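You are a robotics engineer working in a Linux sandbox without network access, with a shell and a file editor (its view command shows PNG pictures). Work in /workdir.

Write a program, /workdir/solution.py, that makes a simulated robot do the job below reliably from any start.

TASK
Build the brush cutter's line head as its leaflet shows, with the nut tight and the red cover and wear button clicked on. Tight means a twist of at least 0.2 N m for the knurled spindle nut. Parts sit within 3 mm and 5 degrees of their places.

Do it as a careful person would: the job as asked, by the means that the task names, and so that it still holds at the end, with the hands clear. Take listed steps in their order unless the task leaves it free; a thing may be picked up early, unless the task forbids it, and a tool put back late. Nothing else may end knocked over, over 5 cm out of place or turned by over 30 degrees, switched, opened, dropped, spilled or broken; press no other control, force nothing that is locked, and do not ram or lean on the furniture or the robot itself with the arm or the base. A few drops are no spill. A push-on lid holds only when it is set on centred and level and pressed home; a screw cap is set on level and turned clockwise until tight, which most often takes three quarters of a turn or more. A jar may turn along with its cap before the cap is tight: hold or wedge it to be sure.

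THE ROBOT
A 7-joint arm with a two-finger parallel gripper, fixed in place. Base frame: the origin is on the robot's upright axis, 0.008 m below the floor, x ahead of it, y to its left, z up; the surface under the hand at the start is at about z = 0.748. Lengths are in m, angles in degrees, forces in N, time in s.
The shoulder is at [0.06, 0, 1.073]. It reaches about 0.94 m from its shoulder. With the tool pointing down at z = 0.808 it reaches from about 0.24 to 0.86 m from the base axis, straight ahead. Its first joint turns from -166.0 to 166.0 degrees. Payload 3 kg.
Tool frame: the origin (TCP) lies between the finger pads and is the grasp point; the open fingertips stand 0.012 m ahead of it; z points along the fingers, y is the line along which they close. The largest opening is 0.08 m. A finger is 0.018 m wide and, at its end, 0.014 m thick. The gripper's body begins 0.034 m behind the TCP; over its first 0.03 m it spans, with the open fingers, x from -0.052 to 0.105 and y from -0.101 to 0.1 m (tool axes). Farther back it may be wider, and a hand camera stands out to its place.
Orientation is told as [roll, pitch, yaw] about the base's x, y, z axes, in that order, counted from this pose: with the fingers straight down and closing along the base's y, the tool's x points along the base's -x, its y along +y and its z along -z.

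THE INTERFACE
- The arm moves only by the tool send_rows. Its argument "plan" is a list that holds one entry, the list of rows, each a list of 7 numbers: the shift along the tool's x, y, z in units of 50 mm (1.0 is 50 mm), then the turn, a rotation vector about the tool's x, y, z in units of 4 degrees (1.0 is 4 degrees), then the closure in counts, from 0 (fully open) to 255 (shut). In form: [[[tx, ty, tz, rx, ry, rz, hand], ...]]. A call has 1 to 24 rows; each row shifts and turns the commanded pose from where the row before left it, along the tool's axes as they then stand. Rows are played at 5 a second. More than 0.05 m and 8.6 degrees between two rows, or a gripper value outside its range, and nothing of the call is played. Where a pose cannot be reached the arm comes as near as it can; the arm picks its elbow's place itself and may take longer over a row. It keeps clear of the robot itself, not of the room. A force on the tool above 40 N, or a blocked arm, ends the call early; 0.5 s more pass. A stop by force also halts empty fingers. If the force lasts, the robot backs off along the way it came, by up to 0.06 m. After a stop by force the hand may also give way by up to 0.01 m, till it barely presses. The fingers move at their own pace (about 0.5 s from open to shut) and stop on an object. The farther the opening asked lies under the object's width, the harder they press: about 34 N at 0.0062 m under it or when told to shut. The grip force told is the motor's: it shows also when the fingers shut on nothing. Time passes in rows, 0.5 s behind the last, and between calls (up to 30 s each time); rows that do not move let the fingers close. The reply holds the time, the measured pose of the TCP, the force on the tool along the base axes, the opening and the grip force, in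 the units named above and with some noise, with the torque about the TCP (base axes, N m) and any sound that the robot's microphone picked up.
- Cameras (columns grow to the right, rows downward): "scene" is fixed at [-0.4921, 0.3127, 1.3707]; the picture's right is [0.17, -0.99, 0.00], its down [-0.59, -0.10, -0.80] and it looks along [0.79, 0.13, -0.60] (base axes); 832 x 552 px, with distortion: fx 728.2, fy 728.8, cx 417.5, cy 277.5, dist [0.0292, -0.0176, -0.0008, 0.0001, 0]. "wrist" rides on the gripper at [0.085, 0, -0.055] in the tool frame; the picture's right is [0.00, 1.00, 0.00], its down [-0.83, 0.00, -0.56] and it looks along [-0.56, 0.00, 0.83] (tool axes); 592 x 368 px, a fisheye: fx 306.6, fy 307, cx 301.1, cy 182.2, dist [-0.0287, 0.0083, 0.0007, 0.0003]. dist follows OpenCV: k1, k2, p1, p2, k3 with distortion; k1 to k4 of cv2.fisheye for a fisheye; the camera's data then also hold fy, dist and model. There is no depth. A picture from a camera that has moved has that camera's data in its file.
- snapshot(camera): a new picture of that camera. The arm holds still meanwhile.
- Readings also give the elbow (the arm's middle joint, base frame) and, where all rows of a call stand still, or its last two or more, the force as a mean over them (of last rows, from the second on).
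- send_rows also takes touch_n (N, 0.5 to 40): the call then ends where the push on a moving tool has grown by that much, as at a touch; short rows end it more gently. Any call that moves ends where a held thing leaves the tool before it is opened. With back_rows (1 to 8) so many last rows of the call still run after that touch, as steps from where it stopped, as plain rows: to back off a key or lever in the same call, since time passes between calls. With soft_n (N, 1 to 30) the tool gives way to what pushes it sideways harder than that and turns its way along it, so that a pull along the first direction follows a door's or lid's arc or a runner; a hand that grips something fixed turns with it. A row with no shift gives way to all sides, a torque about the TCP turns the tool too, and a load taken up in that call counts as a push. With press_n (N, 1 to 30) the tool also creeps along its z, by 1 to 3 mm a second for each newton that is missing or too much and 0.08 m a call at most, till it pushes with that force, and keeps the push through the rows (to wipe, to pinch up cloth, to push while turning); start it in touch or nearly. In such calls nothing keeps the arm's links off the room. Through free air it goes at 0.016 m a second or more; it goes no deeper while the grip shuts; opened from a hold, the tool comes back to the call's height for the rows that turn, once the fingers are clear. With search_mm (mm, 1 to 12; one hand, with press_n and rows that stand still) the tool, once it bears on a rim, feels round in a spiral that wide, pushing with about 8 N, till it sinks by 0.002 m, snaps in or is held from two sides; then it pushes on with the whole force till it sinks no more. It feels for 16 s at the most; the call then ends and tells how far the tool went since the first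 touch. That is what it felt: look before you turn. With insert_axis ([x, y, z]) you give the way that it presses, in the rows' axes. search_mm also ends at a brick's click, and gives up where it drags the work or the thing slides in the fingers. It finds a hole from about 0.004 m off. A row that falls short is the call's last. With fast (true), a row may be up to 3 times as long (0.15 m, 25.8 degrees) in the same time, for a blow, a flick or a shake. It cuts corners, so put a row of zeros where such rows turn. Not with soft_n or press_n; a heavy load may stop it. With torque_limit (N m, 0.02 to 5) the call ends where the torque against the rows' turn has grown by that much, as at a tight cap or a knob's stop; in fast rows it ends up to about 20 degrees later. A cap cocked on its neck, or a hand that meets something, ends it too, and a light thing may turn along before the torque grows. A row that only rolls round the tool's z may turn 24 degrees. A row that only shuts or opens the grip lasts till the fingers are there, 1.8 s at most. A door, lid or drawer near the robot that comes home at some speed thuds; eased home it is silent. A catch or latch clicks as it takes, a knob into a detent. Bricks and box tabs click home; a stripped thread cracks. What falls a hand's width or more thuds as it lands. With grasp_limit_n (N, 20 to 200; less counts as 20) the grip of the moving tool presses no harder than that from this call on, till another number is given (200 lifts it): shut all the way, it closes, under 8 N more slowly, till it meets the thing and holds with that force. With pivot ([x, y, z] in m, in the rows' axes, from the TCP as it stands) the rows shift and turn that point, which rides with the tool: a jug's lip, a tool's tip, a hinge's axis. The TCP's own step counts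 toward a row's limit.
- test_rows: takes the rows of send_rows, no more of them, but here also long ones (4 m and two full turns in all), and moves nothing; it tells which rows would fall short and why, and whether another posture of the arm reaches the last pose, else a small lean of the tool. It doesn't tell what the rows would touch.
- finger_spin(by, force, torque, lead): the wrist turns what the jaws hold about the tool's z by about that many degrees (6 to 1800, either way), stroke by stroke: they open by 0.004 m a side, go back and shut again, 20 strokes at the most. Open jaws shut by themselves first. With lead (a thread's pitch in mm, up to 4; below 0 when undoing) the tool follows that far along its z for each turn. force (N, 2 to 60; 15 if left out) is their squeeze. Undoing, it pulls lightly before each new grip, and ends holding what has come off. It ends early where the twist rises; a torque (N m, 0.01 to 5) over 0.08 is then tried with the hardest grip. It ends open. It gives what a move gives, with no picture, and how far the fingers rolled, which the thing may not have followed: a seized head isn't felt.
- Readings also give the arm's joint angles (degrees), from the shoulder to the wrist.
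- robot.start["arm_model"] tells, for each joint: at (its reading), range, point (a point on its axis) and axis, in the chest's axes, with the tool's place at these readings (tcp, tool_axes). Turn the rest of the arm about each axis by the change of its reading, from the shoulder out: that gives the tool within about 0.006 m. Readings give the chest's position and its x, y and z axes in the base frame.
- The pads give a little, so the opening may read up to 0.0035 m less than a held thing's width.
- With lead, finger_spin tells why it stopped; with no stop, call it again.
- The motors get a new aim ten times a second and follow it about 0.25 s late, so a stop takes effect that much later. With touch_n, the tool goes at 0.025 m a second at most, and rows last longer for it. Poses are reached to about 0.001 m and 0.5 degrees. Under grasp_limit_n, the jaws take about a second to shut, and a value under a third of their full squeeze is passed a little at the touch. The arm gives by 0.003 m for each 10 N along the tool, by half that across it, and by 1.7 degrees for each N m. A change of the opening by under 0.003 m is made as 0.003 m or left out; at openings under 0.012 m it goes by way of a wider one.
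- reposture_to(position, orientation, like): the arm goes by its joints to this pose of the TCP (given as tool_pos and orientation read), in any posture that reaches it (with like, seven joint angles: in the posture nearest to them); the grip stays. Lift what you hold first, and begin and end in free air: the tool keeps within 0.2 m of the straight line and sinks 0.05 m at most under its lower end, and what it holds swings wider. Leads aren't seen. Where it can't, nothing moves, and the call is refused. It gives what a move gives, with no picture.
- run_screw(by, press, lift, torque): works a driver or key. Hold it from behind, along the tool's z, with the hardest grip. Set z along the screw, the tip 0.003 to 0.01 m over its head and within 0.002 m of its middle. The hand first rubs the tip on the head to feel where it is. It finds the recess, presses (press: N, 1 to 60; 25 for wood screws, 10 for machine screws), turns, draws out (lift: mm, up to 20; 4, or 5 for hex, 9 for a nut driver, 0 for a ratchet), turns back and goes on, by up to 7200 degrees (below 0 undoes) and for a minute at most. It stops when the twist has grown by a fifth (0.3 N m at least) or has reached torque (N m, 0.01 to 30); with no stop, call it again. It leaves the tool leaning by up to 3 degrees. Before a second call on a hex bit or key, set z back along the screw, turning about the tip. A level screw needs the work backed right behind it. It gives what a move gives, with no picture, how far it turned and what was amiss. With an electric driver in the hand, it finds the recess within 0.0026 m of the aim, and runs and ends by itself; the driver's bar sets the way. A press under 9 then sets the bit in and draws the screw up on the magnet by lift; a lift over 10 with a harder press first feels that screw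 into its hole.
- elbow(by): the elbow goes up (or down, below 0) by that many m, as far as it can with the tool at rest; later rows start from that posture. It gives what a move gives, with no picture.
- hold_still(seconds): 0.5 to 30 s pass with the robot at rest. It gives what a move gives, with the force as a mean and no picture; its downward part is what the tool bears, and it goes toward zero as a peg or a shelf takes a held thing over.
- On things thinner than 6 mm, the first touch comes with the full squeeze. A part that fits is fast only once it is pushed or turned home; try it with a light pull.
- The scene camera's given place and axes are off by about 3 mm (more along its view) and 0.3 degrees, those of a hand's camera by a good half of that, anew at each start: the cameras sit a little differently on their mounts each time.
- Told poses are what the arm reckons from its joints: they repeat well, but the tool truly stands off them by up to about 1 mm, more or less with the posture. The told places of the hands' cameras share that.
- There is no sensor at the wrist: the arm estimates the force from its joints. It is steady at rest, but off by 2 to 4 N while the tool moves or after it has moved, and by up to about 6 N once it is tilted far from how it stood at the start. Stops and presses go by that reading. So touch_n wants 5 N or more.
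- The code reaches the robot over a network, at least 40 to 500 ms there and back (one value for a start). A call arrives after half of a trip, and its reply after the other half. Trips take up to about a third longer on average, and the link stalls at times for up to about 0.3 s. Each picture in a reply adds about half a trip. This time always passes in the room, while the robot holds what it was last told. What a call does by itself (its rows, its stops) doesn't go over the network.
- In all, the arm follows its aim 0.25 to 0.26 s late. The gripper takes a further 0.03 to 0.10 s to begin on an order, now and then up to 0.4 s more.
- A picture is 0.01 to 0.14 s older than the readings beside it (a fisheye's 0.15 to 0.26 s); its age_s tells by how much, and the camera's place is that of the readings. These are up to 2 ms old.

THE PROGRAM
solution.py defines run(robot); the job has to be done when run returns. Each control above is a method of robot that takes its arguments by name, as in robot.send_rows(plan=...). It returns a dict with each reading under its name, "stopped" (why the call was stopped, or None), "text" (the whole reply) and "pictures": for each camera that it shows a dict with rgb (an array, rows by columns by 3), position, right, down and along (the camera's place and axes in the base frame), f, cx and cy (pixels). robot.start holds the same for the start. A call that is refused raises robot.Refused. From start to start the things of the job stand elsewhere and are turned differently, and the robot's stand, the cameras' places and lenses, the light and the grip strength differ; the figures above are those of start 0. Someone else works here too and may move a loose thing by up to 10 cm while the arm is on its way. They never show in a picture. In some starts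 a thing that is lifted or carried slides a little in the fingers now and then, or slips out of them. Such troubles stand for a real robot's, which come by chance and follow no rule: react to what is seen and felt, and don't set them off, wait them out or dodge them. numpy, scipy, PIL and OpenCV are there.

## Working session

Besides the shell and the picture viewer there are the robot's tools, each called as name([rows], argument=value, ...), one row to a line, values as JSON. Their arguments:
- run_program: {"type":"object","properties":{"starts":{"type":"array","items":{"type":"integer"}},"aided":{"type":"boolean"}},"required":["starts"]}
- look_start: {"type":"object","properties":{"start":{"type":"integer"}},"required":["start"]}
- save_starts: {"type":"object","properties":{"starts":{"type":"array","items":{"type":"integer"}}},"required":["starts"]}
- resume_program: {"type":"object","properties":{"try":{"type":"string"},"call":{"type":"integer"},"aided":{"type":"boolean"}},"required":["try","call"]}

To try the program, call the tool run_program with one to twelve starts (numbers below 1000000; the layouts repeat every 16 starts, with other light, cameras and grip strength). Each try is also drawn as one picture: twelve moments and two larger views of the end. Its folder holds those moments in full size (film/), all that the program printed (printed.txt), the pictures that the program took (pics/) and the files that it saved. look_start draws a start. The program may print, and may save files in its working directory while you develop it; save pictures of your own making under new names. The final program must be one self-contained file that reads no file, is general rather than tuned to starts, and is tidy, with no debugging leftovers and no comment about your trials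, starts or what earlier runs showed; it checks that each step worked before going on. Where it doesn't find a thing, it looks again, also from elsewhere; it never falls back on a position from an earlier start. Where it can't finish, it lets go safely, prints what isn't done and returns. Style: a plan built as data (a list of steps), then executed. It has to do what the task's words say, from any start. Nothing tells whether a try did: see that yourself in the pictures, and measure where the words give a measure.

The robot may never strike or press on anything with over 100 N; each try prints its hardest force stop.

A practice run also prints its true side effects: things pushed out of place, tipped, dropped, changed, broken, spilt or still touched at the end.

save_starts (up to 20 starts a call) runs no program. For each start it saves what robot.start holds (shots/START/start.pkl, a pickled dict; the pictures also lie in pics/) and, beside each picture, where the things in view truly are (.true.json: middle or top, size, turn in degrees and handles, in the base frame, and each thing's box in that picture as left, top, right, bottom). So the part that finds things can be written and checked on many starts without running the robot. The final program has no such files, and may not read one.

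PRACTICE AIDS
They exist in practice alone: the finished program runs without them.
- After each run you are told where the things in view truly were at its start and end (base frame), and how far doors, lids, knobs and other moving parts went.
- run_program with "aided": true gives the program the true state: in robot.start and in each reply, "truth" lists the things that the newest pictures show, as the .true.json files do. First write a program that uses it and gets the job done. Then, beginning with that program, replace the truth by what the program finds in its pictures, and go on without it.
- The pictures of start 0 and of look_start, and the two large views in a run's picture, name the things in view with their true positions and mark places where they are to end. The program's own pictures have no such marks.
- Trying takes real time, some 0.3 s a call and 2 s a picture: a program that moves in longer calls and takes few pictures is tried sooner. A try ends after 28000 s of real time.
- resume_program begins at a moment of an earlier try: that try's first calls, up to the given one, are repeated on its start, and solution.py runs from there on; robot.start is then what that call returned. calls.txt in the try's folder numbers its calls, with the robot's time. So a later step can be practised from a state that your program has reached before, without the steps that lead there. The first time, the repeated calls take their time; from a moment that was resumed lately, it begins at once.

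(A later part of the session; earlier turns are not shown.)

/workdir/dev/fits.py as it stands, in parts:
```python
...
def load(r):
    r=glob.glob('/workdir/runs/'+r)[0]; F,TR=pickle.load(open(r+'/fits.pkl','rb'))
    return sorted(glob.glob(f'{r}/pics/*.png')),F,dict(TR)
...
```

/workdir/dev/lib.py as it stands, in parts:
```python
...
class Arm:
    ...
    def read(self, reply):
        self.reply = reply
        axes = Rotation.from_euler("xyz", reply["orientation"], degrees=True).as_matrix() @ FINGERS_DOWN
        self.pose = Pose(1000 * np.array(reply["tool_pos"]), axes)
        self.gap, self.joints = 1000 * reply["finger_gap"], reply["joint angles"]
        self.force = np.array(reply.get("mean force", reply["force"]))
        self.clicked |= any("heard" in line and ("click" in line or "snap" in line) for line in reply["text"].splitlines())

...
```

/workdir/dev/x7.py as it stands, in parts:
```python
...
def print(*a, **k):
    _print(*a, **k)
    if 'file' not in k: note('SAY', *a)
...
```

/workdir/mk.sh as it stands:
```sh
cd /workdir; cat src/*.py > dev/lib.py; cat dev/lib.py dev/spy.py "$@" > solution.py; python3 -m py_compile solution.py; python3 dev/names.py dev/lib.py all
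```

run_program(starts=[568616,921881,713962,659323,217932,193693,727390,209647,940352,405025,316498,25811])

```text
start 568616: the program ran to its end; ended at 774 s after 385 calls; force stops 0; side effects: none; picture: runs/072_start568616/film.png
truly, at the start (base frame, m): grass cup middle [0.096, 0.552, 0.739], turned -94.0 degrees; drive plate middle [0.007, 0.37, 0.739], turned 83.0 degrees; spool housing middle [0.12, 0.428, 0.751], turned -5.0 degrees; line eyelet middle [0.344, 0.658, 0.742], turned 19.0 degrees; line eyelet middle [0.016, 0.629, 0.742], turned 66.0 degrees; bump spring middle [0.412, 0.6, 0.743], turned 53.0 degrees; wound line spool middle [0.513, 0.353, 0.752], turned -54.0 degrees; bump knob middle [0.202, 0.58, 0.747], turned 86.0 degrees; knurled spindle nut middle [0.478, 0.569, 0.744], turned -117.0 degrees; spool cover middle [0.353, 0.386, 0.743], turned -170.0 degrees; wear button middle [0.472, 0.452, 0.74], turned 95.0 degrees
truly, at the end (base frame, m): spool housing middle [0.305, 0.52, 0.816], turned -5.0 degrees; line eyelet middle [0.349, 0.516, 0.823], turned -5.0 degrees; line eyelet middle [0.261, 0.524, 0.823], turned -5.0 degrees; bump knob middle [0.305, 0.52, 0.844], turned 142.0 degrees; spool cover middle [0.305, 0.52, 0.838], turned -166.0 degrees; wear button middle [0.305, 0.52, 0.859], turned 110.0 degrees; line head leaflet middle [0.357, 0.797, 0.866], turned -10.0 degrees
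The line head is built.

start 921881: the program ran to its end; ended at 736 s after 400 calls; force stops 1, the hardest at 82 N; side effects: none; picture: runs/072_start921881/film.png
truly, at the start (base frame, m): grass cup middle [0.393, 0.398, 0.739], turned -129.0 degrees; drive plate middle [0.092, 0.62, 0.739], turned -52.0 degrees; spool housing middle [0.091, 0.477, 0.751], turned -35.0 degrees; line eyelet middle [-0.008, 0.409, 0.742], turned -35.0 degrees; line eyelet middle [0.115, 0.765, 0.742], turned 153.0 degrees; bump spring middle [0.202, 0.464, 0.743], turned -48.0 degrees; wound line spool middle [0.431, 0.525, 0.752], turned 154.0 degrees; bump knob middle [0.267, 0.466, 0.747], turned -81.0 degrees; knurled spindle nut middle [0.192, 0.533, 0.744], turned 87.0 degrees; spool cover middle [0.57, 0.571, 0.743], turned 168.0 degrees; wear button middle [0.492, 0.415, 0.74], turned 62.0 degrees
truly, at the end (base frame, m): spool housing middle [0.295, 0.578, 0.816], turned -4.0 degrees; line eyelet middle [0.25, 0.581, 0.823], turned -4.0 degrees; bump knob middle [0.295, 0.579, 0.843], turned -85.0 degrees; spool cover middle [0.295, 0.578, 0.838], turned -176.0 degrees; wear button middle [0.295, 0.579, 0.859], turned 89.0 degrees; line head leaflet middle [0.389, 0.817, 0.865], turned -6.0 degrees
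Trying to fit the drive plate: the arm met something on its way.
The line head is built.

start 713962: the program ran to its end; ended at 728 s after 433 calls; force stops 0; side effects: none; picture: runs/072_start713962/film.png
truly, at the start (base frame, m): grass cup middle [0.259, -0.438, 0.742], turned 7.0 degrees; drive plate middle [0.269, -0.328, 0.742], turned 40.0 degrees; spool housing middle [0.427, -0.414, 0.754], turned -168.0 degrees; line eyelet middle [0.466, -0.317, 0.745], turned 35.0 degrees; line eyelet middle [0.282, -0.205, 0.745], turned 98.0 degrees; bump spring middle [0.356, -0.548, 0.746], turned -25.0 degrees; wound line spool middle [0.074, -0.5, 0.755], turned 52.0 degrees; bump knob middle [0.07, -0.645, 0.75], turned -139.0 degrees; knurled spindle nut middle [0.212, -0.365, 0.747], turned 102.0 degrees; spool cover middle [0.03, -0.778, 0.746], turned 60.0 degrees; wear button middle [0.157, -0.619, 0.743], turned 124.0 degrees
truly, at the end (base frame, m): spool housing middle [0.225, -0.526, 0.819], turned -135.0 degrees; line eyelet middle [0.193, -0.557, 0.826], turned -136.0 degrees; line eyelet middle [0.257, -0.495, 0.826], turned 45.0 degrees; bump knob middle [0.225, -0.526, 0.846], turned -125.0 degrees; spool cover middle [0.225, -0.526, 0.841], turned 82.0 degrees; wear button middle [0.225, -0.526, 0.862], turned 28.0 degrees; line head leaflet middle [0.38, -0.757, 0.868], turned -129.0 degrees
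Trying to fit the second eyelet: it slipped out of the fingers.
The line head is built.

start 659323: the program ran to its end; ended at 705 s after 434 calls; force stops 0; side effects: none; picture: runs/072_start659323/film.png
truly, at the start (base frame, m): grass cup middle [0.126, 0.637, 0.744], turned -66.0 degrees; drive plate middle [-0.015, 0.721, 0.744], turned -175.0 degrees; spool housing middle [0.093, 0.477, 0.756], turned -26.0 degrees; line eyelet middle [0.239, 0.461, 0.747], turned -93.0 degrees; line eyelet middle [0.044, 0.771, 0.747], turned 128.0 degrees; bump spring middle [0.37, 0.498, 0.748], turned -51.0 degrees; wound line spool middle [0.452, 0.627, 0.757], turned 119.0 degrees; bump knob middle [0.405, 0.39, 0.752], turned -128.0 degrees; knurled spindle nut middle [0.083, 0.38, 0.749], turned 27.0 degrees; spool cover middle [0.525, 0.5, 0.748], turned -173.0 degrees; wear button middle [0.324, 0.41, 0.745], turned 124.0 degrees
truly, at the end (base frame, m): spool housing middle [0.258, 0.529, 0.821], turned 0.0 degrees; line eyelet middle [0.214, 0.529, 0.828], turned 180.0 degrees; line eyelet middle [0.302, 0.529, 0.828], turned 180.0 degrees; bump knob middle [0.259, 0.53, 0.848], turned -108.0 degrees; spool cover middle [0.258, 0.529, 0.843], turned -153.0 degrees; wear button middle [0.259, 0.53, 0.864], turned 125.0 degrees; line head leaflet middle [0.295, 0.808, 0.87], turned -2.0 degrees
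truly, parts that move: door lever turns from 0 (shut) to 40 (open) degrees: -0 at the start, -0 to -0 on the way, -0 at the end
Trying to fit the spindle nut: it slipped out of the fingers.
The line head is built.

start 217932: the program ran to its end; ended at 1090 s after 651 calls; force stops 1, the hardest at 63 N; side effects: none; picture: runs/072_start217932/film.png
truly, at the start (base frame, m): grass cup middle [0.642, 0.193, 0.747], turned -175.0 degrees; drive plate middle [0.622, 0.463, 0.747], turned 57.0 degrees; spool housing middle [0.43, 0.491, 0.759], turned -35.0 degrees; line eyelet middle [0.401, 0.356, 0.751], turned 152.0 degrees; line eyelet middle [0.292, 0.382, 0.751], turned -53.0 degrees; bump spring middle [0.559, 0.085, 0.752], turned -128.0 degrees; wound line spool middle [0.49, 0.36, 0.76], turned -67.0 degrees; bump knob middle [0.469, 0.227, 0.755], turned 125.0 degrees; knurled spindle nut middle [0.591, 0.603, 0.752], turned 23.0 degrees; spool cover middle [0.762, 0.112, 0.751], turned 112.0 degrees; wear button middle [0.685, -0.014, 0.749], turned 122.0 degrees
truly, at the end (base frame, m): spool housing middle [0.613, 0.313, 0.824], turned -47.0 degrees; line eyelet middle [0.644, 0.28, 0.832], turned 133.0 degrees; line eyelet middle [0.584, 0.345, 0.832], turned -47.0 degrees; bump knob middle [0.613, 0.313, 0.852], turned 129.0 degrees; spool cover middle [0.613, 0.313, 0.847], turned 133.0 degrees; wear button middle [0.613, 0.313, 0.868], turned 125.0 degrees; line head leaflet middle [0.85, 0.47, 0.874], turned -46.0 degrees
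truly, parts that move: door lever turns from 0 (shut) to 40 (open) degrees: -0 at the start, -0 to -0 on the way, -0 at the end
Trying to fit the drive plate: it does not sit right.
Trying to fit the drive plate: the arm met something on its way.
Trying to fit the drive plate: it slipped out of the fingers.
Trying to fit the spindle nut: it slipped out of the fingers.
Trying to fit the line spool: it slipped out of the fingers.
Trying to fit the line spool: the fingers did not get round it.
Trying to fit the spool cover: it does not go down on its seat.
The line head is built.

start 193693: the program ran to its end; ended at 600 s after 373 calls; force stops 0; side effects: none; picture: runs/072_start193693/film.png
truly, at the start (base frame, m): grass cup middle [0.073, 0.468, 0.738], turned -60.0 degrees; drive plate middle [-0.047, 0.426, 0.737], turned -156.0 degrees; spool housing middle [0.258, 0.442, 0.749], turned 175.0 degrees; line eyelet middle [-0.071, 0.658, 0.741], turned -172.0 degrees; line eyelet middle [-0.005, 0.507, 0.741], turned 16.0 degrees; bump spring middle [0.529, 0.543, 0.742], turned -18.0 degrees; wound line spool middle [0.476, 0.445, 0.751], turned -87.0 degrees; bump knob middle [0.071, 0.633, 0.745], turned 139.0 degrees; knurled spindle nut middle [0.367, 0.505, 0.743], turned 157.0 degrees; spool cover middle [0.395, 0.655, 0.742], turned 70.0 degrees; wear button middle [0.114, 0.544, 0.739], turned -10.0 degrees
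truly, at the end (base frame, m): spool housing middle [0.227, 0.585, 0.815], turned -180.0 degrees; line eyelet middle [0.183, 0.584, 0.822], turned 180.0 degrees; line eyelet middle [0.271, 0.585, 0.822], turned 0.0 degrees; bump knob middle [0.227, 0.585, 0.842], turned 108.0 degrees; spool cover middle [0.227, 0.585, 0.837], turned 89.0 degrees; wear button middle [0.227, 0.585, 0.858], turned 9.0 degrees; line head leaflet middle [0.173, 0.839, 0.864], turned 1.0 degrees
The line head is built.

start 727390: the program ran to its end; ended at 749 s after 408 calls; force stops 0; side effects: none; picture: runs/072_start727390/film.png
truly, at the start (base frame, m): grass cup middle [0.654, 0.211, 0.741], turned 31.0 degrees; drive plate middle [0.599, 0.504, 0.74], turned 60.0 degrees; spool housing middle [0.492, 0.406, 0.752], turned 140.0 degrees; line eyelet middle [0.418, 0.356, 0.744], turned -98.0 degrees; line eyelet middle [0.797, 0.225, 0.744], turned -95.0 degrees; bump spring middle [0.509, 0.249, 0.745], turned 53.0 degrees; wound line spool middle [0.747, 0.167, 0.754], turned -122.0 degrees; bump knob middle [0.64, 0.076, 0.748], turned -21.0 degrees; knurled spindle nut middle [0.634, 0.421, 0.746], turned 69.0 degrees; spool cover middle [0.87, 0.075, 0.745], turned -5.0 degrees; wear button middle [0.866, 0.323, 0.742], turned 139.0 degrees
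truly, at the end (base frame, m): spool housing middle [0.689, 0.315, 0.818], turned 139.0 degrees; line eyelet middle [0.656, 0.344, 0.825], turned -41.0 degrees; line eyelet middle [0.722, 0.286, 0.825], turned -41.0 degrees; bump knob middle [0.689, 0.315, 0.845], turned -2.0 degrees; spool cover middle [0.689, 0.315, 0.84], turned 24.0 degrees; wear button middle [0.689, 0.315, 0.861], turned 149.0 degrees; line head leaflet middle [0.911, 0.481, 0.867], turned -39.0 degrees
The line head is built.

start 209647: the program ran to its end; ended at 1705 s after 777 calls; force stops 0; side effects: none; picture: runs/072_start209647/film.png
truly, at the start (base frame, m): grass cup middle [0.563, 0.302, 0.745], turned -138.0 degrees; drive plate middle [0.487, 0.279, 0.745], turned 126.0 degrees; spool housing middle [0.514, 0.468, 0.757], turned -20.0 degrees; line eyelet middle [0.615, 0.169, 0.748], turned 53.0 degrees; line eyelet middle [0.563, 0.605, 0.748], turned -68.0 degrees; bump spring middle [0.799, 0.151, 0.749], turned -29.0 degrees; wound line spool middle [0.764, 0.253, 0.758], turned 44.0 degrees; bump knob middle [0.462, 0.356, 0.753], turned -122.0 degrees; knurled spindle nut middle [0.329, 0.428, 0.75], turned -21.0 degrees; spool cover middle [0.738, 0.057, 0.749], turned 60.0 degrees; wear button middle [0.593, 0.395, 0.746], turned -72.0 degrees
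truly, at the end (base frame, m): grass cup middle [0.654, 0.341, 0.795], turned -136.0 degrees; spool housing middle [0.654, 0.34, 0.822], turned -47.0 degrees; line eyelet middle [0.685, 0.308, 0.829], turned 131.0 degrees; line eyelet middle [0.625, 0.373, 0.829], turned -48.0 degrees; bump spring middle [1.048, 0.305, 0.75], turned 26.0 degrees; wound line spool middle [0.764, 0.253, 0.758], turned 44.0 degrees; bump knob middle [0.462, 0.356, 0.753], turned -122.0 degrees; knurled spindle nut middle [0.654, 0.34, 0.818], turned -42.0 degrees; spool cover middle [0.738, 0.057, 0.749], turned 60.0 degrees; wear button middle [0.404, 0.436, 0.746], turned 28.0 degrees; base gasket middle [0.845, -0.042, 0.754], turned -47.0 degrees; copper head gasket middle [0.907, -0.108, 0.754], turned -47.0 degrees; cylinder head middle [0.951, 0.036, 0.753], turned -47.0 degrees; cylinder barrel middle [1.02, -0.043, 0.763], turned -47.0 degrees
Trying to fit the second eyelet: it slipped out of the fingers.
Trying to fit the second eyelet: it slipped out of the fingers.
Trying to fit the bump spring: it slipped out of the fingers.
Trying to fit the bump spring: it is nowhere to be seen.
Trying to fit the bump spring: it is nowhere to be seen.
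Trying to fit the bump spring: it is nowhere to be seen.
Trying to fit the bump spring: it is nowhere to be seen.
Trying to fit the bump spring: it is nowhere to be seen.
Trying to fit the bump spring: it is nowhere to be seen.
Not done: fit the bump spring, fit the line spool, fit the bump knob, fit the spool cover, fit the wear button.

start 940352: the program ran to its end; ended at 689 s after 413 calls; force stops 0; side effects: none; picture: runs/072_start940352/film.png
truly, at the start (base frame, m): grass cup middle [0.238, 0.379, 0.747], turned 17.0 degrees; drive plate middle [-0.03, 0.656, 0.747], turned 68.0 degrees; spool housing middle [0.02, 0.451, 0.759], turned 132.0 degrees; line eyelet middle [0.388, 0.59, 0.751], turned 94.0 degrees; line eyelet middle [0.095, 0.751, 0.751], turned -101.0 degrees; bump spring middle [0.432, 0.425, 0.752], turned -51.0 degrees; wound line spool middle [0.355, 0.468, 0.76], turned -177.0 degrees; bump knob middle [0.53, 0.341, 0.755], turned 105.0 degrees; knurled spindle nut middle [0.146, 0.406, 0.752], turned -153.0 degrees; spool cover middle [0.499, 0.515, 0.751], turned -31.0 degrees; wear button middle [0.098, 0.597, 0.749], turned -59.0 degrees
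truly, at the end (base frame, m): spool housing middle [0.241, 0.51, 0.824], turned 171.0 degrees; line eyelet middle [0.197, 0.517, 0.832], turned -10.0 degrees; line eyelet middle [0.284, 0.504, 0.832], turned -10.0 degrees; bump knob middle [0.241, 0.511, 0.852], turned 139.0 degrees; spool cover middle [0.241, 0.51, 0.846], turned -8.0 degrees; wear button middle [0.241, 0.511, 0.868], turned -76.0 degrees; line head leaflet middle [0.344, 0.768, 0.874], turned -5.0 degrees
The line head is built.

start 405025: the program ran to its end; ended at 1410 s after 682 calls; force stops 0; side effects: line head spring on the floor; picture: runs/072_start405025/film.png
truly, at the start (base frame, m): grass cup middle [0.359, 0.21, 0.736], turned 140.0 degrees; drive plate middle [0.312, 0.525, 0.736], turned 10.0 degrees; spool housing middle [0.448, 0.439, 0.748], turned -27.0 degrees; line eyelet middle [0.38, 0.509, 0.74], turned -26.0 degrees; line eyelet middle [0.474, 0.187, 0.74], turned -139.0 degrees; bump spring middle [0.548, 0.022, 0.741], turned 152.0 degrees; wound line spool middle [0.599, 0.132, 0.749], turned -33.0 degrees; bump knob middle [0.688, 0.033, 0.744], turned 11.0 degrees; knurled spindle nut middle [0.254, 0.298, 0.741], turned 54.0 degrees; spool cover middle [0.775, 0.141, 0.74], turned -144.0 degrees; wear button middle [0.553, 0.407, 0.738], turned -36.0 degrees; base gasket middle [0.723, -0.084, 0.746], turned -42.0 degrees; cylinder head middle [0.82, 0.003, 0.744], turned -42.0 degrees
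truly, at the end (base frame, m): spool housing middle [0.497, 0.279, 0.813], turned -42.0 degrees; line eyelet middle [0.53, 0.249, 0.821], turned -42.0 degrees; knurled spindle nut middle [0.497, 0.278, 0.81], turned 18.0 degrees; spool cover middle [0.775, 0.141, 0.74], turned -144.0 degrees
Trying to fit the bump spring: it slipped out of the fingers.
Trying to fit the bump spring: it is nowhere to be seen.
Trying to fit the bump spring: it is nowhere to be seen.
Trying to fit the bump spring: it is nowhere to be seen.
Trying to fit the bump spring: it is nowhere to be seen.
Trying to fit the bump spring: it is nowhere to be seen.
Trying to fit the bump spring: it is nowhere to be seen.
Not done: fit the bump spring, fit the line spool, fit the bump knob, fit the spool cover, fit the wear button.

start 316498: the program ran to its end; ended at 732 s after 410 calls; force stops 0; side effects: none; picture: runs/072_start316498/film.png
truly, at the start (base frame, m): grass cup middle [0.35, 0.378, 0.74], turned 124.0 degrees; drive plate middle [0.121, 0.699, 0.74], turned 139.0 degrees; spool housing middle [0.049, 0.5, 0.752], turned -21.0 degrees; line eyelet middle [0.167, 0.621, 0.744], turned 43.0 degrees; line eyelet middle [0.158, 0.491, 0.744], turned 3.0 degrees; bump spring middle [0.465, 0.534, 0.745], turned -39.0 degrees; wound line spool middle [0.355, 0.491, 0.753], turned -135.0 degrees; bump knob middle [0.232, 0.489, 0.748], turned 21.0 degrees; knurled spindle nut middle [0.263, 0.415, 0.745], turned -14.0 degrees; spool cover middle [0.62, 0.584, 0.744], turned 160.0 degrees; wear button middle [0.509, 0.467, 0.742], turned 28.0 degrees
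truly, at the end (base frame, m): spool housing middle [0.327, 0.578, 0.817], turned -1.0 degrees; line eyelet middle [0.282, 0.579, 0.825], turned -1.0 degrees; bump knob middle [0.327, 0.579, 0.845], turned -19.0 degrees; spool cover middle [0.327, 0.578, 0.839], turned 179.0 degrees; wear button middle [0.327, 0.579, 0.861], turned 47.0 degrees; line head leaflet middle [0.408, 0.812, 0.867], turned -8.0 degrees
The line head is built.

start 25811: the program ran to its end; ended at 813 s after 467 calls; force stops 0; side effects: none; picture: runs/072_start25811/film.png
truly, at the start (base frame, m): grass cup middle [0.448, 0.4, 0.748], turned 44.0 degrees; drive plate middle [0.387, 0.232, 0.748], turned 156.0 degrees; spool housing middle [0.278, 0.398, 0.76], turned -118.0 degrees; line eyelet middle [0.639, 0.415, 0.752], turned -159.0 degrees; line eyelet middle [0.482, 0.707, 0.752], turned 128.0 degrees; bump spring middle [0.645, 0.325, 0.753], turned -160.0 degrees; wound line spool middle [0.485, 0.261, 0.761], turned -108.0 degrees; bump knob middle [0.571, 0.105, 0.756], turned -52.0 degrees; knurled spindle nut middle [0.409, 0.577, 0.753], turned -12.0 degrees; spool cover middle [0.77, 0.16, 0.752], turned -34.0 degrees; wear button middle [0.658, 0.255, 0.75], turned 159.0 degrees
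truly, at the end (base frame, m): spool housing middle [0.515, 0.344, 0.825], turned 139.0 degrees; line eyelet middle [0.549, 0.316, 0.833], turned 139.0 degrees; bump knob middle [0.516, 0.345, 0.853], turned -23.0 degrees; spool cover middle [0.515, 0.344, 0.847], turned -5.0 degrees; wear button middle [0.516, 0.345, 0.869], turned 178.0 degrees; line head leaflet middle [0.744, 0.503, 0.875], turned -44.0 degrees
truly, parts that move: door lever turns from 0 (shut) to 40 (open) degrees: -0 at the start, -0 to -0 on the way, -0 at the end
Trying to keep the first eyelet in reach: it slipped out of the fingers.
The line head is built.
```

```bash
cd /workdir; head -3 runs/072_start921881/calls.txt | cut -c1-200; for r in 921881 217932 209647 405025; do echo == $r; grep -n -i -E 'stopped|limit|left' runs/072_start$r/calls.txt | head -5 | cut -c1-200; done; cat dev/mkres.py | head -30; python3 - <<'E'
import glob,re
for r in sorted(glob.glob('runs/0[2-6]*/log.txt')):
    L=open(r).read().split('\n')
    for i,l in enumerate(L):
        if l.startswith('SAY') and 'spring' in l and 'slipped' in l:
            print(r[5:-8],[re.search(r'plan=\d+',x)[0]+re.search(r' \[.*?\]',x)[0] for x in L[i-2:i] if 'plan=' in x], re.search(r'in row \d+',L[i-1])[0], next((x[:60] for x in L[i:] if x.startswith('TAKE')),None), [x[16:36] for x in L[:i] if x.startswith('TAKE')][-1])
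E
```

```text
1 1.9 s reposture_to
2 7.6 s send_rows
3 7.9 s snapshot
== 921881
== 217932
== 209647
== 405025
# python3 mkres.py RUN NFITTED 'code'  -> dev/xr.py: resume with the state of that run
import sys,re
from util import *
run,n,code=sys.argv[1],int(sys.argv[2]),sys.argv[3]
F,_=pickle.load(open(f'/workdir/runs/{run}/fits.pkl','rb'))
h=[x for x in F if x['shape']=='GEAR_HEAD'][-1]; l=[x for x in F if x['shape']=='LEAFLET'][-1]
line=next(x for x in open(f'/workdir/runs/{run}/log.txt') if x.startswith('head'))
mount=[float(x) for x in re.findall(r'\[(.*?)\]',line)[1].split()]
model=open('x12.py').readline()
open('xr.py','w').write(model+f'''
def _run(robot):
    robot.start=dict(robot.start,arm_model=MODEL); f=Fitter(robot); b=f.bench; a=f.arm; a.opening=a.gap
    b.head=Pose({h['p'].tolist()},{h['R'].tolist()}); b.leaflet=Pose({l['p'].tolist()},{l['R'].tolist()}); f.mount=np.array({mount})
    note('head')
    for x in LEAFLET_ORDER[:{n}]: b.fitted[x.part]=f.seat_of(x)
    def fit(i): return carry_out(f,Step('fit',Fitter.fit,(LEAFLET_ORDER[i],),tries=3))
'''+''.join('    '+x+'\n' for x in code.split('\n')))
021_start3 ['plan=5 [645.1, 326.2, 797.3]'] in row 5 TAKE bump spring [123.  59.  -0.] tilt 0 lean 0 twist -78 w   [111.  70.  -0.] ti
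030_start104 ['plan=7 [410.0, 575.4, 798.2]', 'plan=18 [388.7, 564.4, 869.7]'] in row 6 TAKE bump spring [ 26. 141.  10.] tilt 90 lean 12 twist 38 w  [100.  89.  -0.] ti
068_start411553 ['plan=5 [547.2, 21.8, 799.3]', 'plan=5 [506.1, 116.8, 799.4]'] in row 5 TAKE bump spring [ 170. -148.    0.] tilt 0 lean 0 twist 3 w  [ 209. -157.    0.]
```

```bash
cd /workdir; sh mk.sh dev/x7.py
```

```text
unused local seat in press_home
```

run_program(starts=[921881,217932,209647,405025], aided=true)

```text
start 921881: the program ran to its end; ended at 704 s after 380 calls; force stops 0; side effects: none; picture: runs/073_start921881/film.png
truly, at the start (base frame, m): grass cup middle [0.393, 0.398, 0.739], turned -129.0 degrees; drive plate middle [0.092, 0.62, 0.739], turned -52.0 degrees; spool housing middle [0.091, 0.477, 0.751], turned -35.0 degrees; line eyelet middle [-0.008, 0.409, 0.742], turned -35.0 degrees; line eyelet middle [0.115, 0.765, 0.742], turned 153.0 degrees; bump spring middle [0.202, 0.464, 0.743], turned -48.0 degrees; wound line spool middle [0.431, 0.525, 0.752], turned 154.0 degrees; bump knob middle [0.267, 0.466, 0.747], turned -81.0 degrees; knurled spindle nut middle [0.192, 0.533, 0.744], turned 87.0 degrees; spool cover middle [0.57, 0.571, 0.743], turned 168.0 degrees; wear button middle [0.492, 0.415, 0.74], turned 62.0 degrees
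truly, at the end (base frame, m): spool housing middle [0.294, 0.578, 0.816], turned -1.0 degrees; line eyelet middle [0.25, 0.579, 0.823], turned -1.0 degrees; bump knob middle [0.295, 0.578, 0.843], turned -85.0 degrees; spool cover middle [0.294, 0.578, 0.838], turned -176.0 degrees; wear button middle [0.295, 0.578, 0.859], turned 88.0 degrees; line head leaflet middle [0.389, 0.817, 0.865], turned -6.0 degrees
The line head is built.

start 217932: the program ran to its end; ended at 819 s after 514 calls; force stops 0; side effects: none; picture: runs/073_start217932/film.png
truly, at the start (base frame, m): grass cup middle [0.642, 0.193, 0.747], turned -175.0 degrees; drive plate middle [0.622, 0.463, 0.747], turned 57.0 degrees; spool housing middle [0.43, 0.491, 0.759], turned -35.0 degrees; line eyelet middle [0.401, 0.356, 0.751], turned 152.0 degrees; line eyelet middle [0.292, 0.382, 0.751], turned -53.0 degrees; bump spring middle [0.559, 0.085, 0.752], turned -128.0 degrees; wound line spool middle [0.49, 0.36, 0.76], turned -67.0 degrees; bump knob middle [0.469, 0.227, 0.755], turned 125.0 degrees; knurled spindle nut middle [0.591, 0.603, 0.752], turned 23.0 degrees; spool cover middle [0.762, 0.112, 0.751], turned 112.0 degrees; wear button middle [0.685, -0.014, 0.749], turned 122.0 degrees
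truly, at the end (base frame, m): spool housing middle [0.613, 0.313, 0.824], turned -47.0 degrees; line eyelet middle [0.643, 0.28, 0.832], turned 133.0 degrees; line eyelet middle [0.583, 0.346, 0.832], turned -48.0 degrees; bump knob middle [0.613, 0.313, 0.852], turned 128.0 degrees; spool cover middle [0.613, 0.313, 0.847], turned 135.0 degrees; wear button middle [0.613, 0.313, 0.868], turned 125.0 degrees; line head leaflet middle [0.85, 0.47, 0.874], turned -46.0 degrees
truly, parts that move: door lever turns from 0 (shut) to 40 (open) degrees: -0 at the start, -0 to -0 on the way, -0 at the end
Trying to fit the drive plate: it slipped out of the fingers.
Trying to fit the bump spring: it does not go down on its seat.
The line head is built.

start 209647: the program ran to its end; ended at 803 s after 435 calls; force stops 0; side effects: none; picture: runs/073_start209647/film.png
truly, at the start (base frame, m): grass cup middle [0.563, 0.302, 0.745], turned -138.0 degrees; drive plate middle [0.487, 0.279, 0.745], turned 126.0 degrees; spool housing middle [0.514, 0.468, 0.757], turned -20.0 degrees; line eyelet middle [0.615, 0.169, 0.748], turned 53.0 degrees; line eyelet middle [0.563, 0.605, 0.748], turned -68.0 degrees; bump spring middle [0.799, 0.151, 0.749], turned -29.0 degrees; wound line spool middle [0.764, 0.253, 0.758], turned 44.0 degrees; bump knob middle [0.462, 0.356, 0.753], turned -122.0 degrees; knurled spindle nut middle [0.329, 0.428, 0.75], turned -21.0 degrees; spool cover middle [0.738, 0.057, 0.749], turned 60.0 degrees; wear button middle [0.593, 0.395, 0.746], turned -72.0 degrees
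truly, at the end (base frame, m): spool housing middle [0.654, 0.34, 0.822], turned -47.0 degrees; line eyelet middle [0.684, 0.308, 0.829], turned 132.0 degrees; line eyelet middle [0.624, 0.373, 0.829], turned -47.0 degrees; bump knob middle [0.654, 0.34, 0.849], turned -130.0 degrees; spool cover middle [0.654, 0.34, 0.844], turned 110.0 degrees; wear button middle [0.654, 0.34, 0.865], turned 11.0 degrees; line head leaflet middle [0.827, 0.496, 0.871], turned -39.0 degrees
Trying to fit the line spool: it slipped out of the fingers.
Trying to fit the spool cover: it slipped out of the fingers.
The line head is built.

start 405025: the program ran to its end; ended at 723 s after 419 calls; force stops 0; side effects: none; picture: runs/073_start405025/film.png
truly, at the start (base frame, m): grass cup middle [0.359, 0.21, 0.736], turned 140.0 degrees; drive plate middle [0.312, 0.525, 0.736], turned 10.0 degrees; spool housing middle [0.448, 0.439, 0.748], turned -27.0 degrees; line eyelet middle [0.38, 0.509, 0.74], turned -26.0 degrees; line eyelet middle [0.474, 0.187, 0.74], turned -139.0 degrees; bump spring middle [0.548, 0.022, 0.741], turned 152.0 degrees; wound line spool middle [0.599, 0.132, 0.749], turned -33.0 degrees; bump knob middle [0.688, 0.033, 0.744], turned 11.0 degrees; knurled spindle nut middle [0.254, 0.298, 0.741], turned 54.0 degrees; spool cover middle [0.775, 0.141, 0.74], turned -144.0 degrees; wear button middle [0.553, 0.407, 0.738], turned -36.0 degrees; base gasket middle [0.723, -0.084, 0.746], turned -42.0 degrees; cylinder head middle [0.82, 0.003, 0.744], turned -42.0 degrees
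truly, at the end (base frame, m): spool housing middle [0.496, 0.279, 0.813], turned -42.0 degrees; line eyelet middle [0.464, 0.308, 0.821], turned -42.0 degrees; bump knob middle [0.497, 0.279, 0.841], turned 44.0 degrees; spool cover middle [0.496, 0.279, 0.835], turned -123.0 degrees; wear button middle [0.497, 0.279, 0.857], turned -38.0 degrees; line head leaflet middle [0.682, 0.486, 0.863], turned -40.0 degrees
Trying to fit the spindle nut: it slipped out of the fingers.
Trying to fit the spool cover: it slipped out of the fingers.
The line head is built.
```

```bash
cd /workdir; python3 dev/sum.py 073
```

```text
209647: cup p2 pla but/l12 hou nut T0.30 eye p2 eye spr p2 spo !it slipped out of the! S U:spo[134. 24. 20.] tilt 0 pic 67 spo p2 kno cov !it slipped out of the! S U:cov[ 57. -120. 12.] tilt 0 pic 84 cov but
217932: cup p2 pla !it slipped out of the! S U:pla[-101. 56. 6.] tilt 0 pic 35 pla nut/l12 hou nut T0.40 p2 eye eye p2 spr !it does not go down on! p40 spr spo kno cov but
405025: cup pla eye hou nut !it slipped out of the! S U:nut[-130. -118. 11.] tilt 0 pic 41 nut T0.42 eye eye spr spo kno slid1.5 cov !it slipped out of the! S U:cov[226. 48. 10.] tilt 0 pic 80 cov but
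921881: cup pla hou nut T0.41 eye p2 eye spr p3 spo kno cov but
```

```bash
cd /workdir; cat > dev/cl.py <<'E'
# calls of a run without a log: python3 dev/cl.py RUN from to
import sys,json,os,numpy as np
r='/workdir/runs/'+sys.argv[1]; a,b=int(sys.argv[2]),int(sys.argv[3]); t0=0; out=[]
for l in open(r+'/calls.txt'):
    n,t,_,name=l.split()[:4]; n=int(n); t=float(t)
    if a<=n<=b:
        f=f'{r}/pics/{n:03d}_wrist.json'
        if os.path.exists(f):
            j=json.load(open(f)); R=np.array([j['right'],j['down'],j['along']]).T@np.array([[0,1,0],[-.828,0,-.56],[-.56,0,.828]])
            out.append(f"[{n} pic {(1000*np.array(j['position'])-R@[85,0,-55]).round().astype(int).tolist()}]")
        else: out.append(f"{n}:{'T' if name=='test_rows' else '%.1f'%(t-t0)}")
    t0=t
print(*out)
E
python3 dev/cl.py 072_start921881 66 130; python3 dev/cl.py 072_start217932 66 170; grep -A8 'TAKE bump spring' runs/073_start217932/log.txt | grep -E 'bias|TAKE'; grep -B3 -A12 -m1 -E '^  slip' <(sed -n '/TAKE bump spring/,$p' runs/073_start217932/log.txt) | sed 's/ J \[[^]]*\]//' | cut -c1-130
```

```text
66:1.6 67:1.2 [68 pic [110, 762, 802]] 69:1.1 [70 pic [109, 765, 803]] 71:2.9 72:0.2 73:4.1 74:0.2 [75 pic [391, 399, 802]] 76:2.7 77:0.3 78:1.5 [79 pic [392, 399, 748]] 80:1.0 81:1.6 82:T 83:2.5 [84 pic [294, 579, 844]] 85:1.5 86:1.8 87:1.7 88:0.2 89:2.1 90:2.2 91:2.9 [92 pic [293, 579, 858]] 93:1.3 94:5.1 [95 pic [295, 580, 858]] 96:1.6 97:2.1 [98 pic [91, 622, 805]] 99:4.2 100:0.3 101:T 102:2.9 103:0.2 104:2.6 105:0.3 [106 pic [90, 621, 804]] 107:0.2 108:3.6 109:0.3 [110 pic [90, 622, 749]] 111:0.3 112:4.0 113:0.3 114:T [115 pic [294, 578, 844]] 116:0.3 117:1.6 118:3.0 119:1.2 120:0.3 121:2.0 [122 pic [293, 578, 861]] 123:3.2 [124 pic [295, 580, 861]] 125:1.4 126:4.4 127:1.2 [128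 pic [100, 433, 813]] 129:2.0 [130 pic [27, 460, 902]]
66:1.2 [67 pic [407, 357, 810]] 68:5.3 [69 pic [400, 363, 810]] 70:1.4 71:2.5 72:0.1 [73 pic [641, 193, 809]] 74:0.0 75:T 76:4.1 [77 pic [641, 194, 754]] 78:1.2 79:1.6 80:1.5 81:0.1 [82 pic [613, 313, 850]] 83:3.5 84:2.8 85:0.1 86:1.1 87:5.0 88:1.0 89:1.4 [90 pic [613, 314, 865]] 91:0.1 92:4.0 [93 pic [614, 314, 865]] 94:1.5 95:0.8 [96 pic [621, 462, 812]] 97:3.9 98:0.1 99:3.8 100:0.1 [101 pic [621, 463, 757]] 102:2.6 103:0.1 104:1.3 [105 pic [614, 314, 852]] 106:1.5 107:0.1 108:T 109:1.2 110:1.0 111:1.8 112:T [113 pic [612, 314, 868]] 114:2.2 [115 pic [615, 314, 868]] 116:1.0 117:1.2 118:2.5 119:0.1 120:2.5 [121 pic [612, 314, 867]] 122:2.3 [123 pic [614, 314, 868]] 124:2.4 125:0.1 126:2.8 [127 pic [612, 314, 870]] 128:2.6 129:0.1 130:10.5 [131 pic [611, 313, 816]] 132:3.7 133:0.1 134:7.4 135:0.1 136:3.7 137:0.1 138:4.7 139:0.0 140:3.8 141:0.1 142:5.7 143:0.1 144:3.7 [145 pic [500, 512, 925]] 146:6.7 [147 pic [327, 345, 926]] 148:3.8 [149 pic [448, 191, 927]] 150:T [151 pic [591, 56, 927]] 152:0.1 [153 pic [731, 174, 925]] 154:1.6 155:1.5 [156 pic [604, 328, 926]] 157:1.8 [158 pic [547, 472, 818]] 159:1.0 160:1.0 [161 pic [547, 470, 817]] 162:3.2 [163 pic [682, -12, 815]] 164:5.3 [165 pic [681, -9, 814]] 166:3.4 167:0.1 [168 pic [565, 84, 812]] 169:0.1 [170 pic [561, 90, 811]]
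TAKE bump spring [ 129. -195.    0.] tilt 0 lean 0 twist 0 w 22 cost 0
  bias 68 0.48 [-0.41  0.38  0.34 -0.    0.06  0.  ] true [ 0.3  0.7 -1.2] 0
TAKE bump spring [ 120. -120.    0.] tilt 0 lean 0 twist -2 w 22 cost 0
  bias 71 0.40 [-0.43  0.35 -0.15 -0.    0.   -0.  ] true [-0.3  0.5 -1.2] 0
#315 535s  plan=7 [581.9, 228.8, 801.4] [0.0, 0.2, 32.8] F [1.7, -0.8, 1.0] Tz 0.08 g 21.6 38
#316 538s  plan=8 [612.7, 312.8, 872.7] [0.0, 0.1, 32.7] F [0.9, -0.7, 0.1] Tz 0.03 g 21.6 38
#317 pic 69
  slip 69 0.51 [ 0.7   0.03 -0.25 -0.   -0.06  0.  ] true [ 0.9  0.5 -1. ] 0
#318 539s  plan=2 [613.5, 312.4, 862.6] [0.0, 0.1, 32.7] F [0.2, -1.7, 0.6] Tz 0.21 g 21.6 38
#319 542s  plan=17 touch_n=6.0 [613.8, 312.4, 849.8] [0.0, 0.1, 32.7] F [1.0, -1.3, 0.0] Tz 0.14 g 21.6 38 stopped in row 11: touc
  over 8.3 [0.45 0.47]
#320 543s  plan=2 [613.0, 312.0, 850.7] [0.0, 0.1, 32.7] F [1.5, -0.6, -0.4] Tz 0.13 g 21.6 38
#321 545s  plan=10 touch_n=6.0 [612.7, 312.2, 845.6] [0.0, 0.1, 32.7] F [2.4, 0.3, 1.2] Tz 0.07 g 21.6 38 stopped in row 8: touch
  over 4.1 [-0.15 -0.48]
#322 546s  plan=2 [612.9, 313.0, 846.6] [0.0, 0.1, 33.2] F [1.7, 0.6, 0.2] Tz -0.02 g 21.6 38
#323 547s  plan=7 touch_n=6.0 [612.7, 313.2, 845.3] [0.0, 0.1, 33.2] F [0.9, 0.2, 0.8] Tz 0.11 g 21.6 38 stopped in row 3: touch
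  over 3.8 [-0.89  0.21]
#324 548s  plan=2 [613.0, 312.1, 846.6] [0.0, 0.1, 33.2] F [1.3, 0.0, 0.0] Tz 0.07 g 21.6 38
#325 550s  plan=7 touch_n=6.0 [613.0, 312.2, 845.4] [0.0, 0.1, 33.2] F [1.2, 0.2, 0.8] Tz 0.01 g 21.6 38 stopped in row 5: touch
  over 3.9 [ 0.05 -0.26]
```

```bash
cd /workdir; cat > dev/x20.py <<'E'
def run(robot):
    print([l[:150] for l in robot.start['text'].split('\n') if l.split(':')[0] not in ('joint angles','elbow','chest position','chest axes','ft_torque') and 'joints allow' not in l])
E
sh mk.sh dev/x20.py; sed -n '/#325 /,/INSPECT bump spring/p' runs/073_start217932/log.txt | grep -E 'over|slip|bias|INSP|TAKE' | cut -c1-100 | awk '{ if ($1=="over") printf "%s ", $2; else print }'
```

```text
unused local seat in press_home
3.9 3.7 3.8 3.8 3.7 3.7 3.6 3.7 3.7 3.5 3.5 3.6 3.6 3.6 3.7 3.6 3.7 3.6 3.3 3.5 3.3 3.5 3.4 3.5 3.4 3.4 3.5 3.5 3.6 3.5 3.3 3.5 3.4 3.1 3.2 3.2 3.1 TAKE bump spring [ 120. -120.    0.] tilt 0 lean 0 twist -2 w 22 cost 0
  bias 71 0.40 [-0.43  0.35 -0.15 -0.    0.   -0.  ] true [-0.3  0.5 -1.2] 0
  slip 72 0.50 [0.23 0.14 0.23 0.   0.02 0.  ] true [-0.   0.6 -1.3] 0
0.6 INSPECT bump spring 0.74 [-0.62  0.42  0.31] -0.0 true (array([-0.6, -0.1,  2.2]), 0)
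```

resume_program(try="072_start921881", call=116, aided=true)

```text
start 921881: the program ran to its end; ended at 254 s after 0 calls; force stops 1, the hardest at 82 N; side effects: none; picture: runs/074_start921881/film.png
truly, at the start (base frame, m): grass cup middle [0.393, 0.398, 0.739], turned -129.0 degrees; drive plate middle [0.092, 0.62, 0.739], turned -52.0 degrees; spool housing middle [0.091, 0.477, 0.751], turned -35.0 degrees; line eyelet middle [-0.008, 0.409, 0.742], turned -35.0 degrees; line eyelet middle [0.115, 0.765, 0.742], turned 153.0 degrees; bump spring middle [0.202, 0.464, 0.743], turned -48.0 degrees; wound line spool middle [0.431, 0.525, 0.752], turned 154.0 degrees; bump knob middle [0.267, 0.466, 0.747], turned -81.0 degrees; knurled spindle nut middle [0.192, 0.533, 0.744], turned 87.0 degrees; spool cover middle [0.57, 0.571, 0.743], turned 168.0 degrees; wear button middle [0.492, 0.415, 0.74], turned 62.0 degrees
truly, at the end (base frame, m): grass cup middle [0.295, 0.578, 0.789], turned -112.0 degrees; drive plate middle [0.295, 0.578, 0.792], turned -4.0 degrees; spool housing middle [0.112, 0.53, 0.751], turned -38.0 degrees; line eyelet middle [-0.008, 0.409, 0.742], turned -35.0 degrees; line eyelet middle [0.115, 0.765, 0.742], turned 153.0 degrees; bump spring middle [0.202, 0.464, 0.743], turned -48.0 degrees; wound line spool middle [0.431, 0.525, 0.752], turned 154.0 degrees; bump knob middle [0.267, 0.466, 0.747], turned -81.0 degrees; knurled spindle nut middle [0.192, 0.533, 0.744], turned 87.0 degrees; spool cover middle [0.57, 0.571, 0.743], turned 168.0 degrees; wear button middle [0.492, 0.415, 0.74], turned 62.0 degrees; line head leaflet middle [0.389, 0.817, 0.865], turned -6.0 degrees
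['taken']
```

```bash
cd /workdir; python3 - <<'E'
s=open('dev/cl.py').read()
s=s.replace("for l in open","import glob; P=iter(sorted(glob.glob(r+'/pics/*_wrist.json'))[1:])\nfor l in open").replace("    if a<=n<=b:\n        f=f'{r}/pics/{n:03d}_wrist.json'\n        if os.path.exists(f):","    f=name=='snapshot' and next(P,None)\n    if a<=n<=b:\n        if f:")
open('dev/cl.py','w').write(s)
E
python3 dev/cl.py 072_start921881 84 112; python3 dev/cl.py 072_start217932 84 125;  python3 dev/cl.py 072_start405025 255 310;  python3 dev/cl.py 072_start209647 290 345
```

```text
[84 pic [90, 621, 804]] 85:1.5 86:1.8 87:1.7 [88 pic [90, 622, 749]] 89:2.1 90:2.2 91:2.9 [92 pic [294, 578, 844]] 93:1.3 94:5.1 95:1.2 96:1.6 97:2.1 [98 pic [293, 578, 861]] 99:4.2 [100 pic [295, 580, 861]] 101:T 102:2.9 [103 pic [100, 433, 813]] 104:2.6 [105 pic [27, 460, 902]] 106:5.4 [107 pic [152, 451, 901]] 108:3.6 [109 pic [86, 412, 901]] 110:6.1 [111 pic [100, 521, 845]] 112:4.0
84:2.8 [85 pic [614, 314, 852]] 86:1.1 87:5.0 88:1.0 89:1.4 90:4.1 [91 pic [612, 314, 868]] 92:4.0 [93 pic [615, 314, 868]] 94:1.5 95:0.8 96:1.4 97:3.9 [98 pic [612, 314, 867]] 99:3.8 [100 pic [614, 314, 868]] 101:T 102:2.6 [103 pic [612, 314, 870]] 104:1.3 105:1.4 106:1.5 [107 pic [611, 313, 816]] 108:T 109:1.2 110:1.0 111:1.8 112:T 113:2.7 114:2.2 115:4.0 116:1.0 117:1.2 118:2.5 [119 pic [500, 512, 925]] 120:2.5 [121 pic [327, 345, 926]] 122:2.3 [123 pic [448, 191, 927]] 124:2.4 [125 pic [591, 56, 927]]
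[255 pic [379, 509, 800]] 256:1.3 257:2.3 258:1.0 [259 pic [379, 508, 745]] 260:1.8 261:1.7 262:3.4 [263 pic [528, 249, 859]] 264:1.1 265:4.7 266:1.0 267:1.5 268:2.1 [269 pic [528, 249, 888]] 270:3.8 [271 pic [530, 250, 889]] 272:T 273:2.7 [274 pic [546, 22, 801]] 275:1.2 276:2.2 277:1.1 [278 pic [547, 23, 746]] 279:1.9 280:1.6 281:2.2 282:1.1 283:1.1 284:1.4 285:3.3 [286 pic [450, 280, 898]] 287:5.3 [288 pic [508, 168, 898]] 289:3.4 [290 pic [440, 203, 898]] 291:8.6 [292 pic [368, 465, 914]] 293:2.7 [294 pic [213, 282, 914]] 295:2.4 [296 pic [340, 147, 914]] 297:2.4 [298 pic [496, 31, 914]] 299:2.6 [300 pic [625, 157, 914]] 301:2.5 [302 pic [485, 295, 914]] 303:11.5 [304 pic [846, -5, 801]] 305:4.1 [306 pic [844, 2, 801]] 307:4.7 [308 pic [786, 7, 801]] 309:4.0 [310 pic [784, 13, 801]]
290:1.2 291:1.9 292:1.2 293:1.1 294:1.5 295:2.9 [296 pic [606, 280, 905]] 297:5.4 [298 pic [649, 161, 905]] 299:3.6 [300 pic [586, 206, 906]] 301:10.9 [302 pic [644, 200, 807]] 303:5.1 [304 pic [641, 209, 807]] 305:T 306:1.9 [307 pic [637, 204, 808]] 308:1.5 309:2.3 310:1.1 [311 pic [637, 203, 753]] 312:T 313:1.8 314:1.5 315:1.4 316:3.0 317:1.2 318:1.4 319:1.6 320:4.3 [321 pic [540, 540, 922]] 322:2.8 [323 pic [366, 376, 922]] 324:2.6 [325 pic [488, 218, 923]] 326:2.7 [327 pic [630, 81, 922]] 328:3.3 [329 pic [771, 199, 922]] 330:3.0 [331 pic [645, 355, 922]] 332:10.0 [333 pic [405, 437, 810]] 334:3.9 [335 pic [402, 438, 811]] 336:7.5 [337 pic [803, 149, 808]] 338:4.1 [339 pic [800, 156, 809]] 340:7.0 [341 pic [654, 171, 807]] 342:4.0 [343 pic [649, 178, 807]] 344:T 345:3.0
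```

```bash
cd /workdir; python3 dev/cl.py 072_start921881 68 86;  python3 dev/cl.py 072_start209647 345 385
```

```text
68:5.4 69:1.1 70:1.6 71:2.9 [72 pic [293, 579, 858]] 73:4.1 [74 pic [295, 580, 858]] 75:T 76:2.7 [77 pic [91, 622, 805]] 78:1.5 79:1.2 80:1.0 81:1.6 82:T 83:2.5 [84 pic [90, 621, 804]] 85:1.5 86:1.8
345:3.0 [346 pic [647, 172, 809]] 347:1.7 348:2.4 349:1.1 [350 pic [646, 174, 753]] 351:2.0 352:2.9 [353 pic [681, 308, 868]] 354:1.3 355:4.7 356:1.1 357:1.6 358:2.2 [359 pic [682, 308, 896]] 360:4.0 [361 pic [684, 309, 896]] 362:T 363:2.6 [364 pic [797, 153, 809]] 365:1.3 366:2.3 367:1.2 [368 pic [798, 153, 754]] 369:2.2 370:1.6 371:1.1 372:1.5 373:1.5 374:3.9 [375 pic [690, 249, 905]] 376:5.6 [377 pic [722, 127, 906]] 378:3.8 [379 pic [664, 177, 906]] 380:9.5 [381 pic [569, 334, 806]] 382:3.5 [383 pic [573, 319, 806]] 384:4.8 [385 pic [591, 67, 809]]
```

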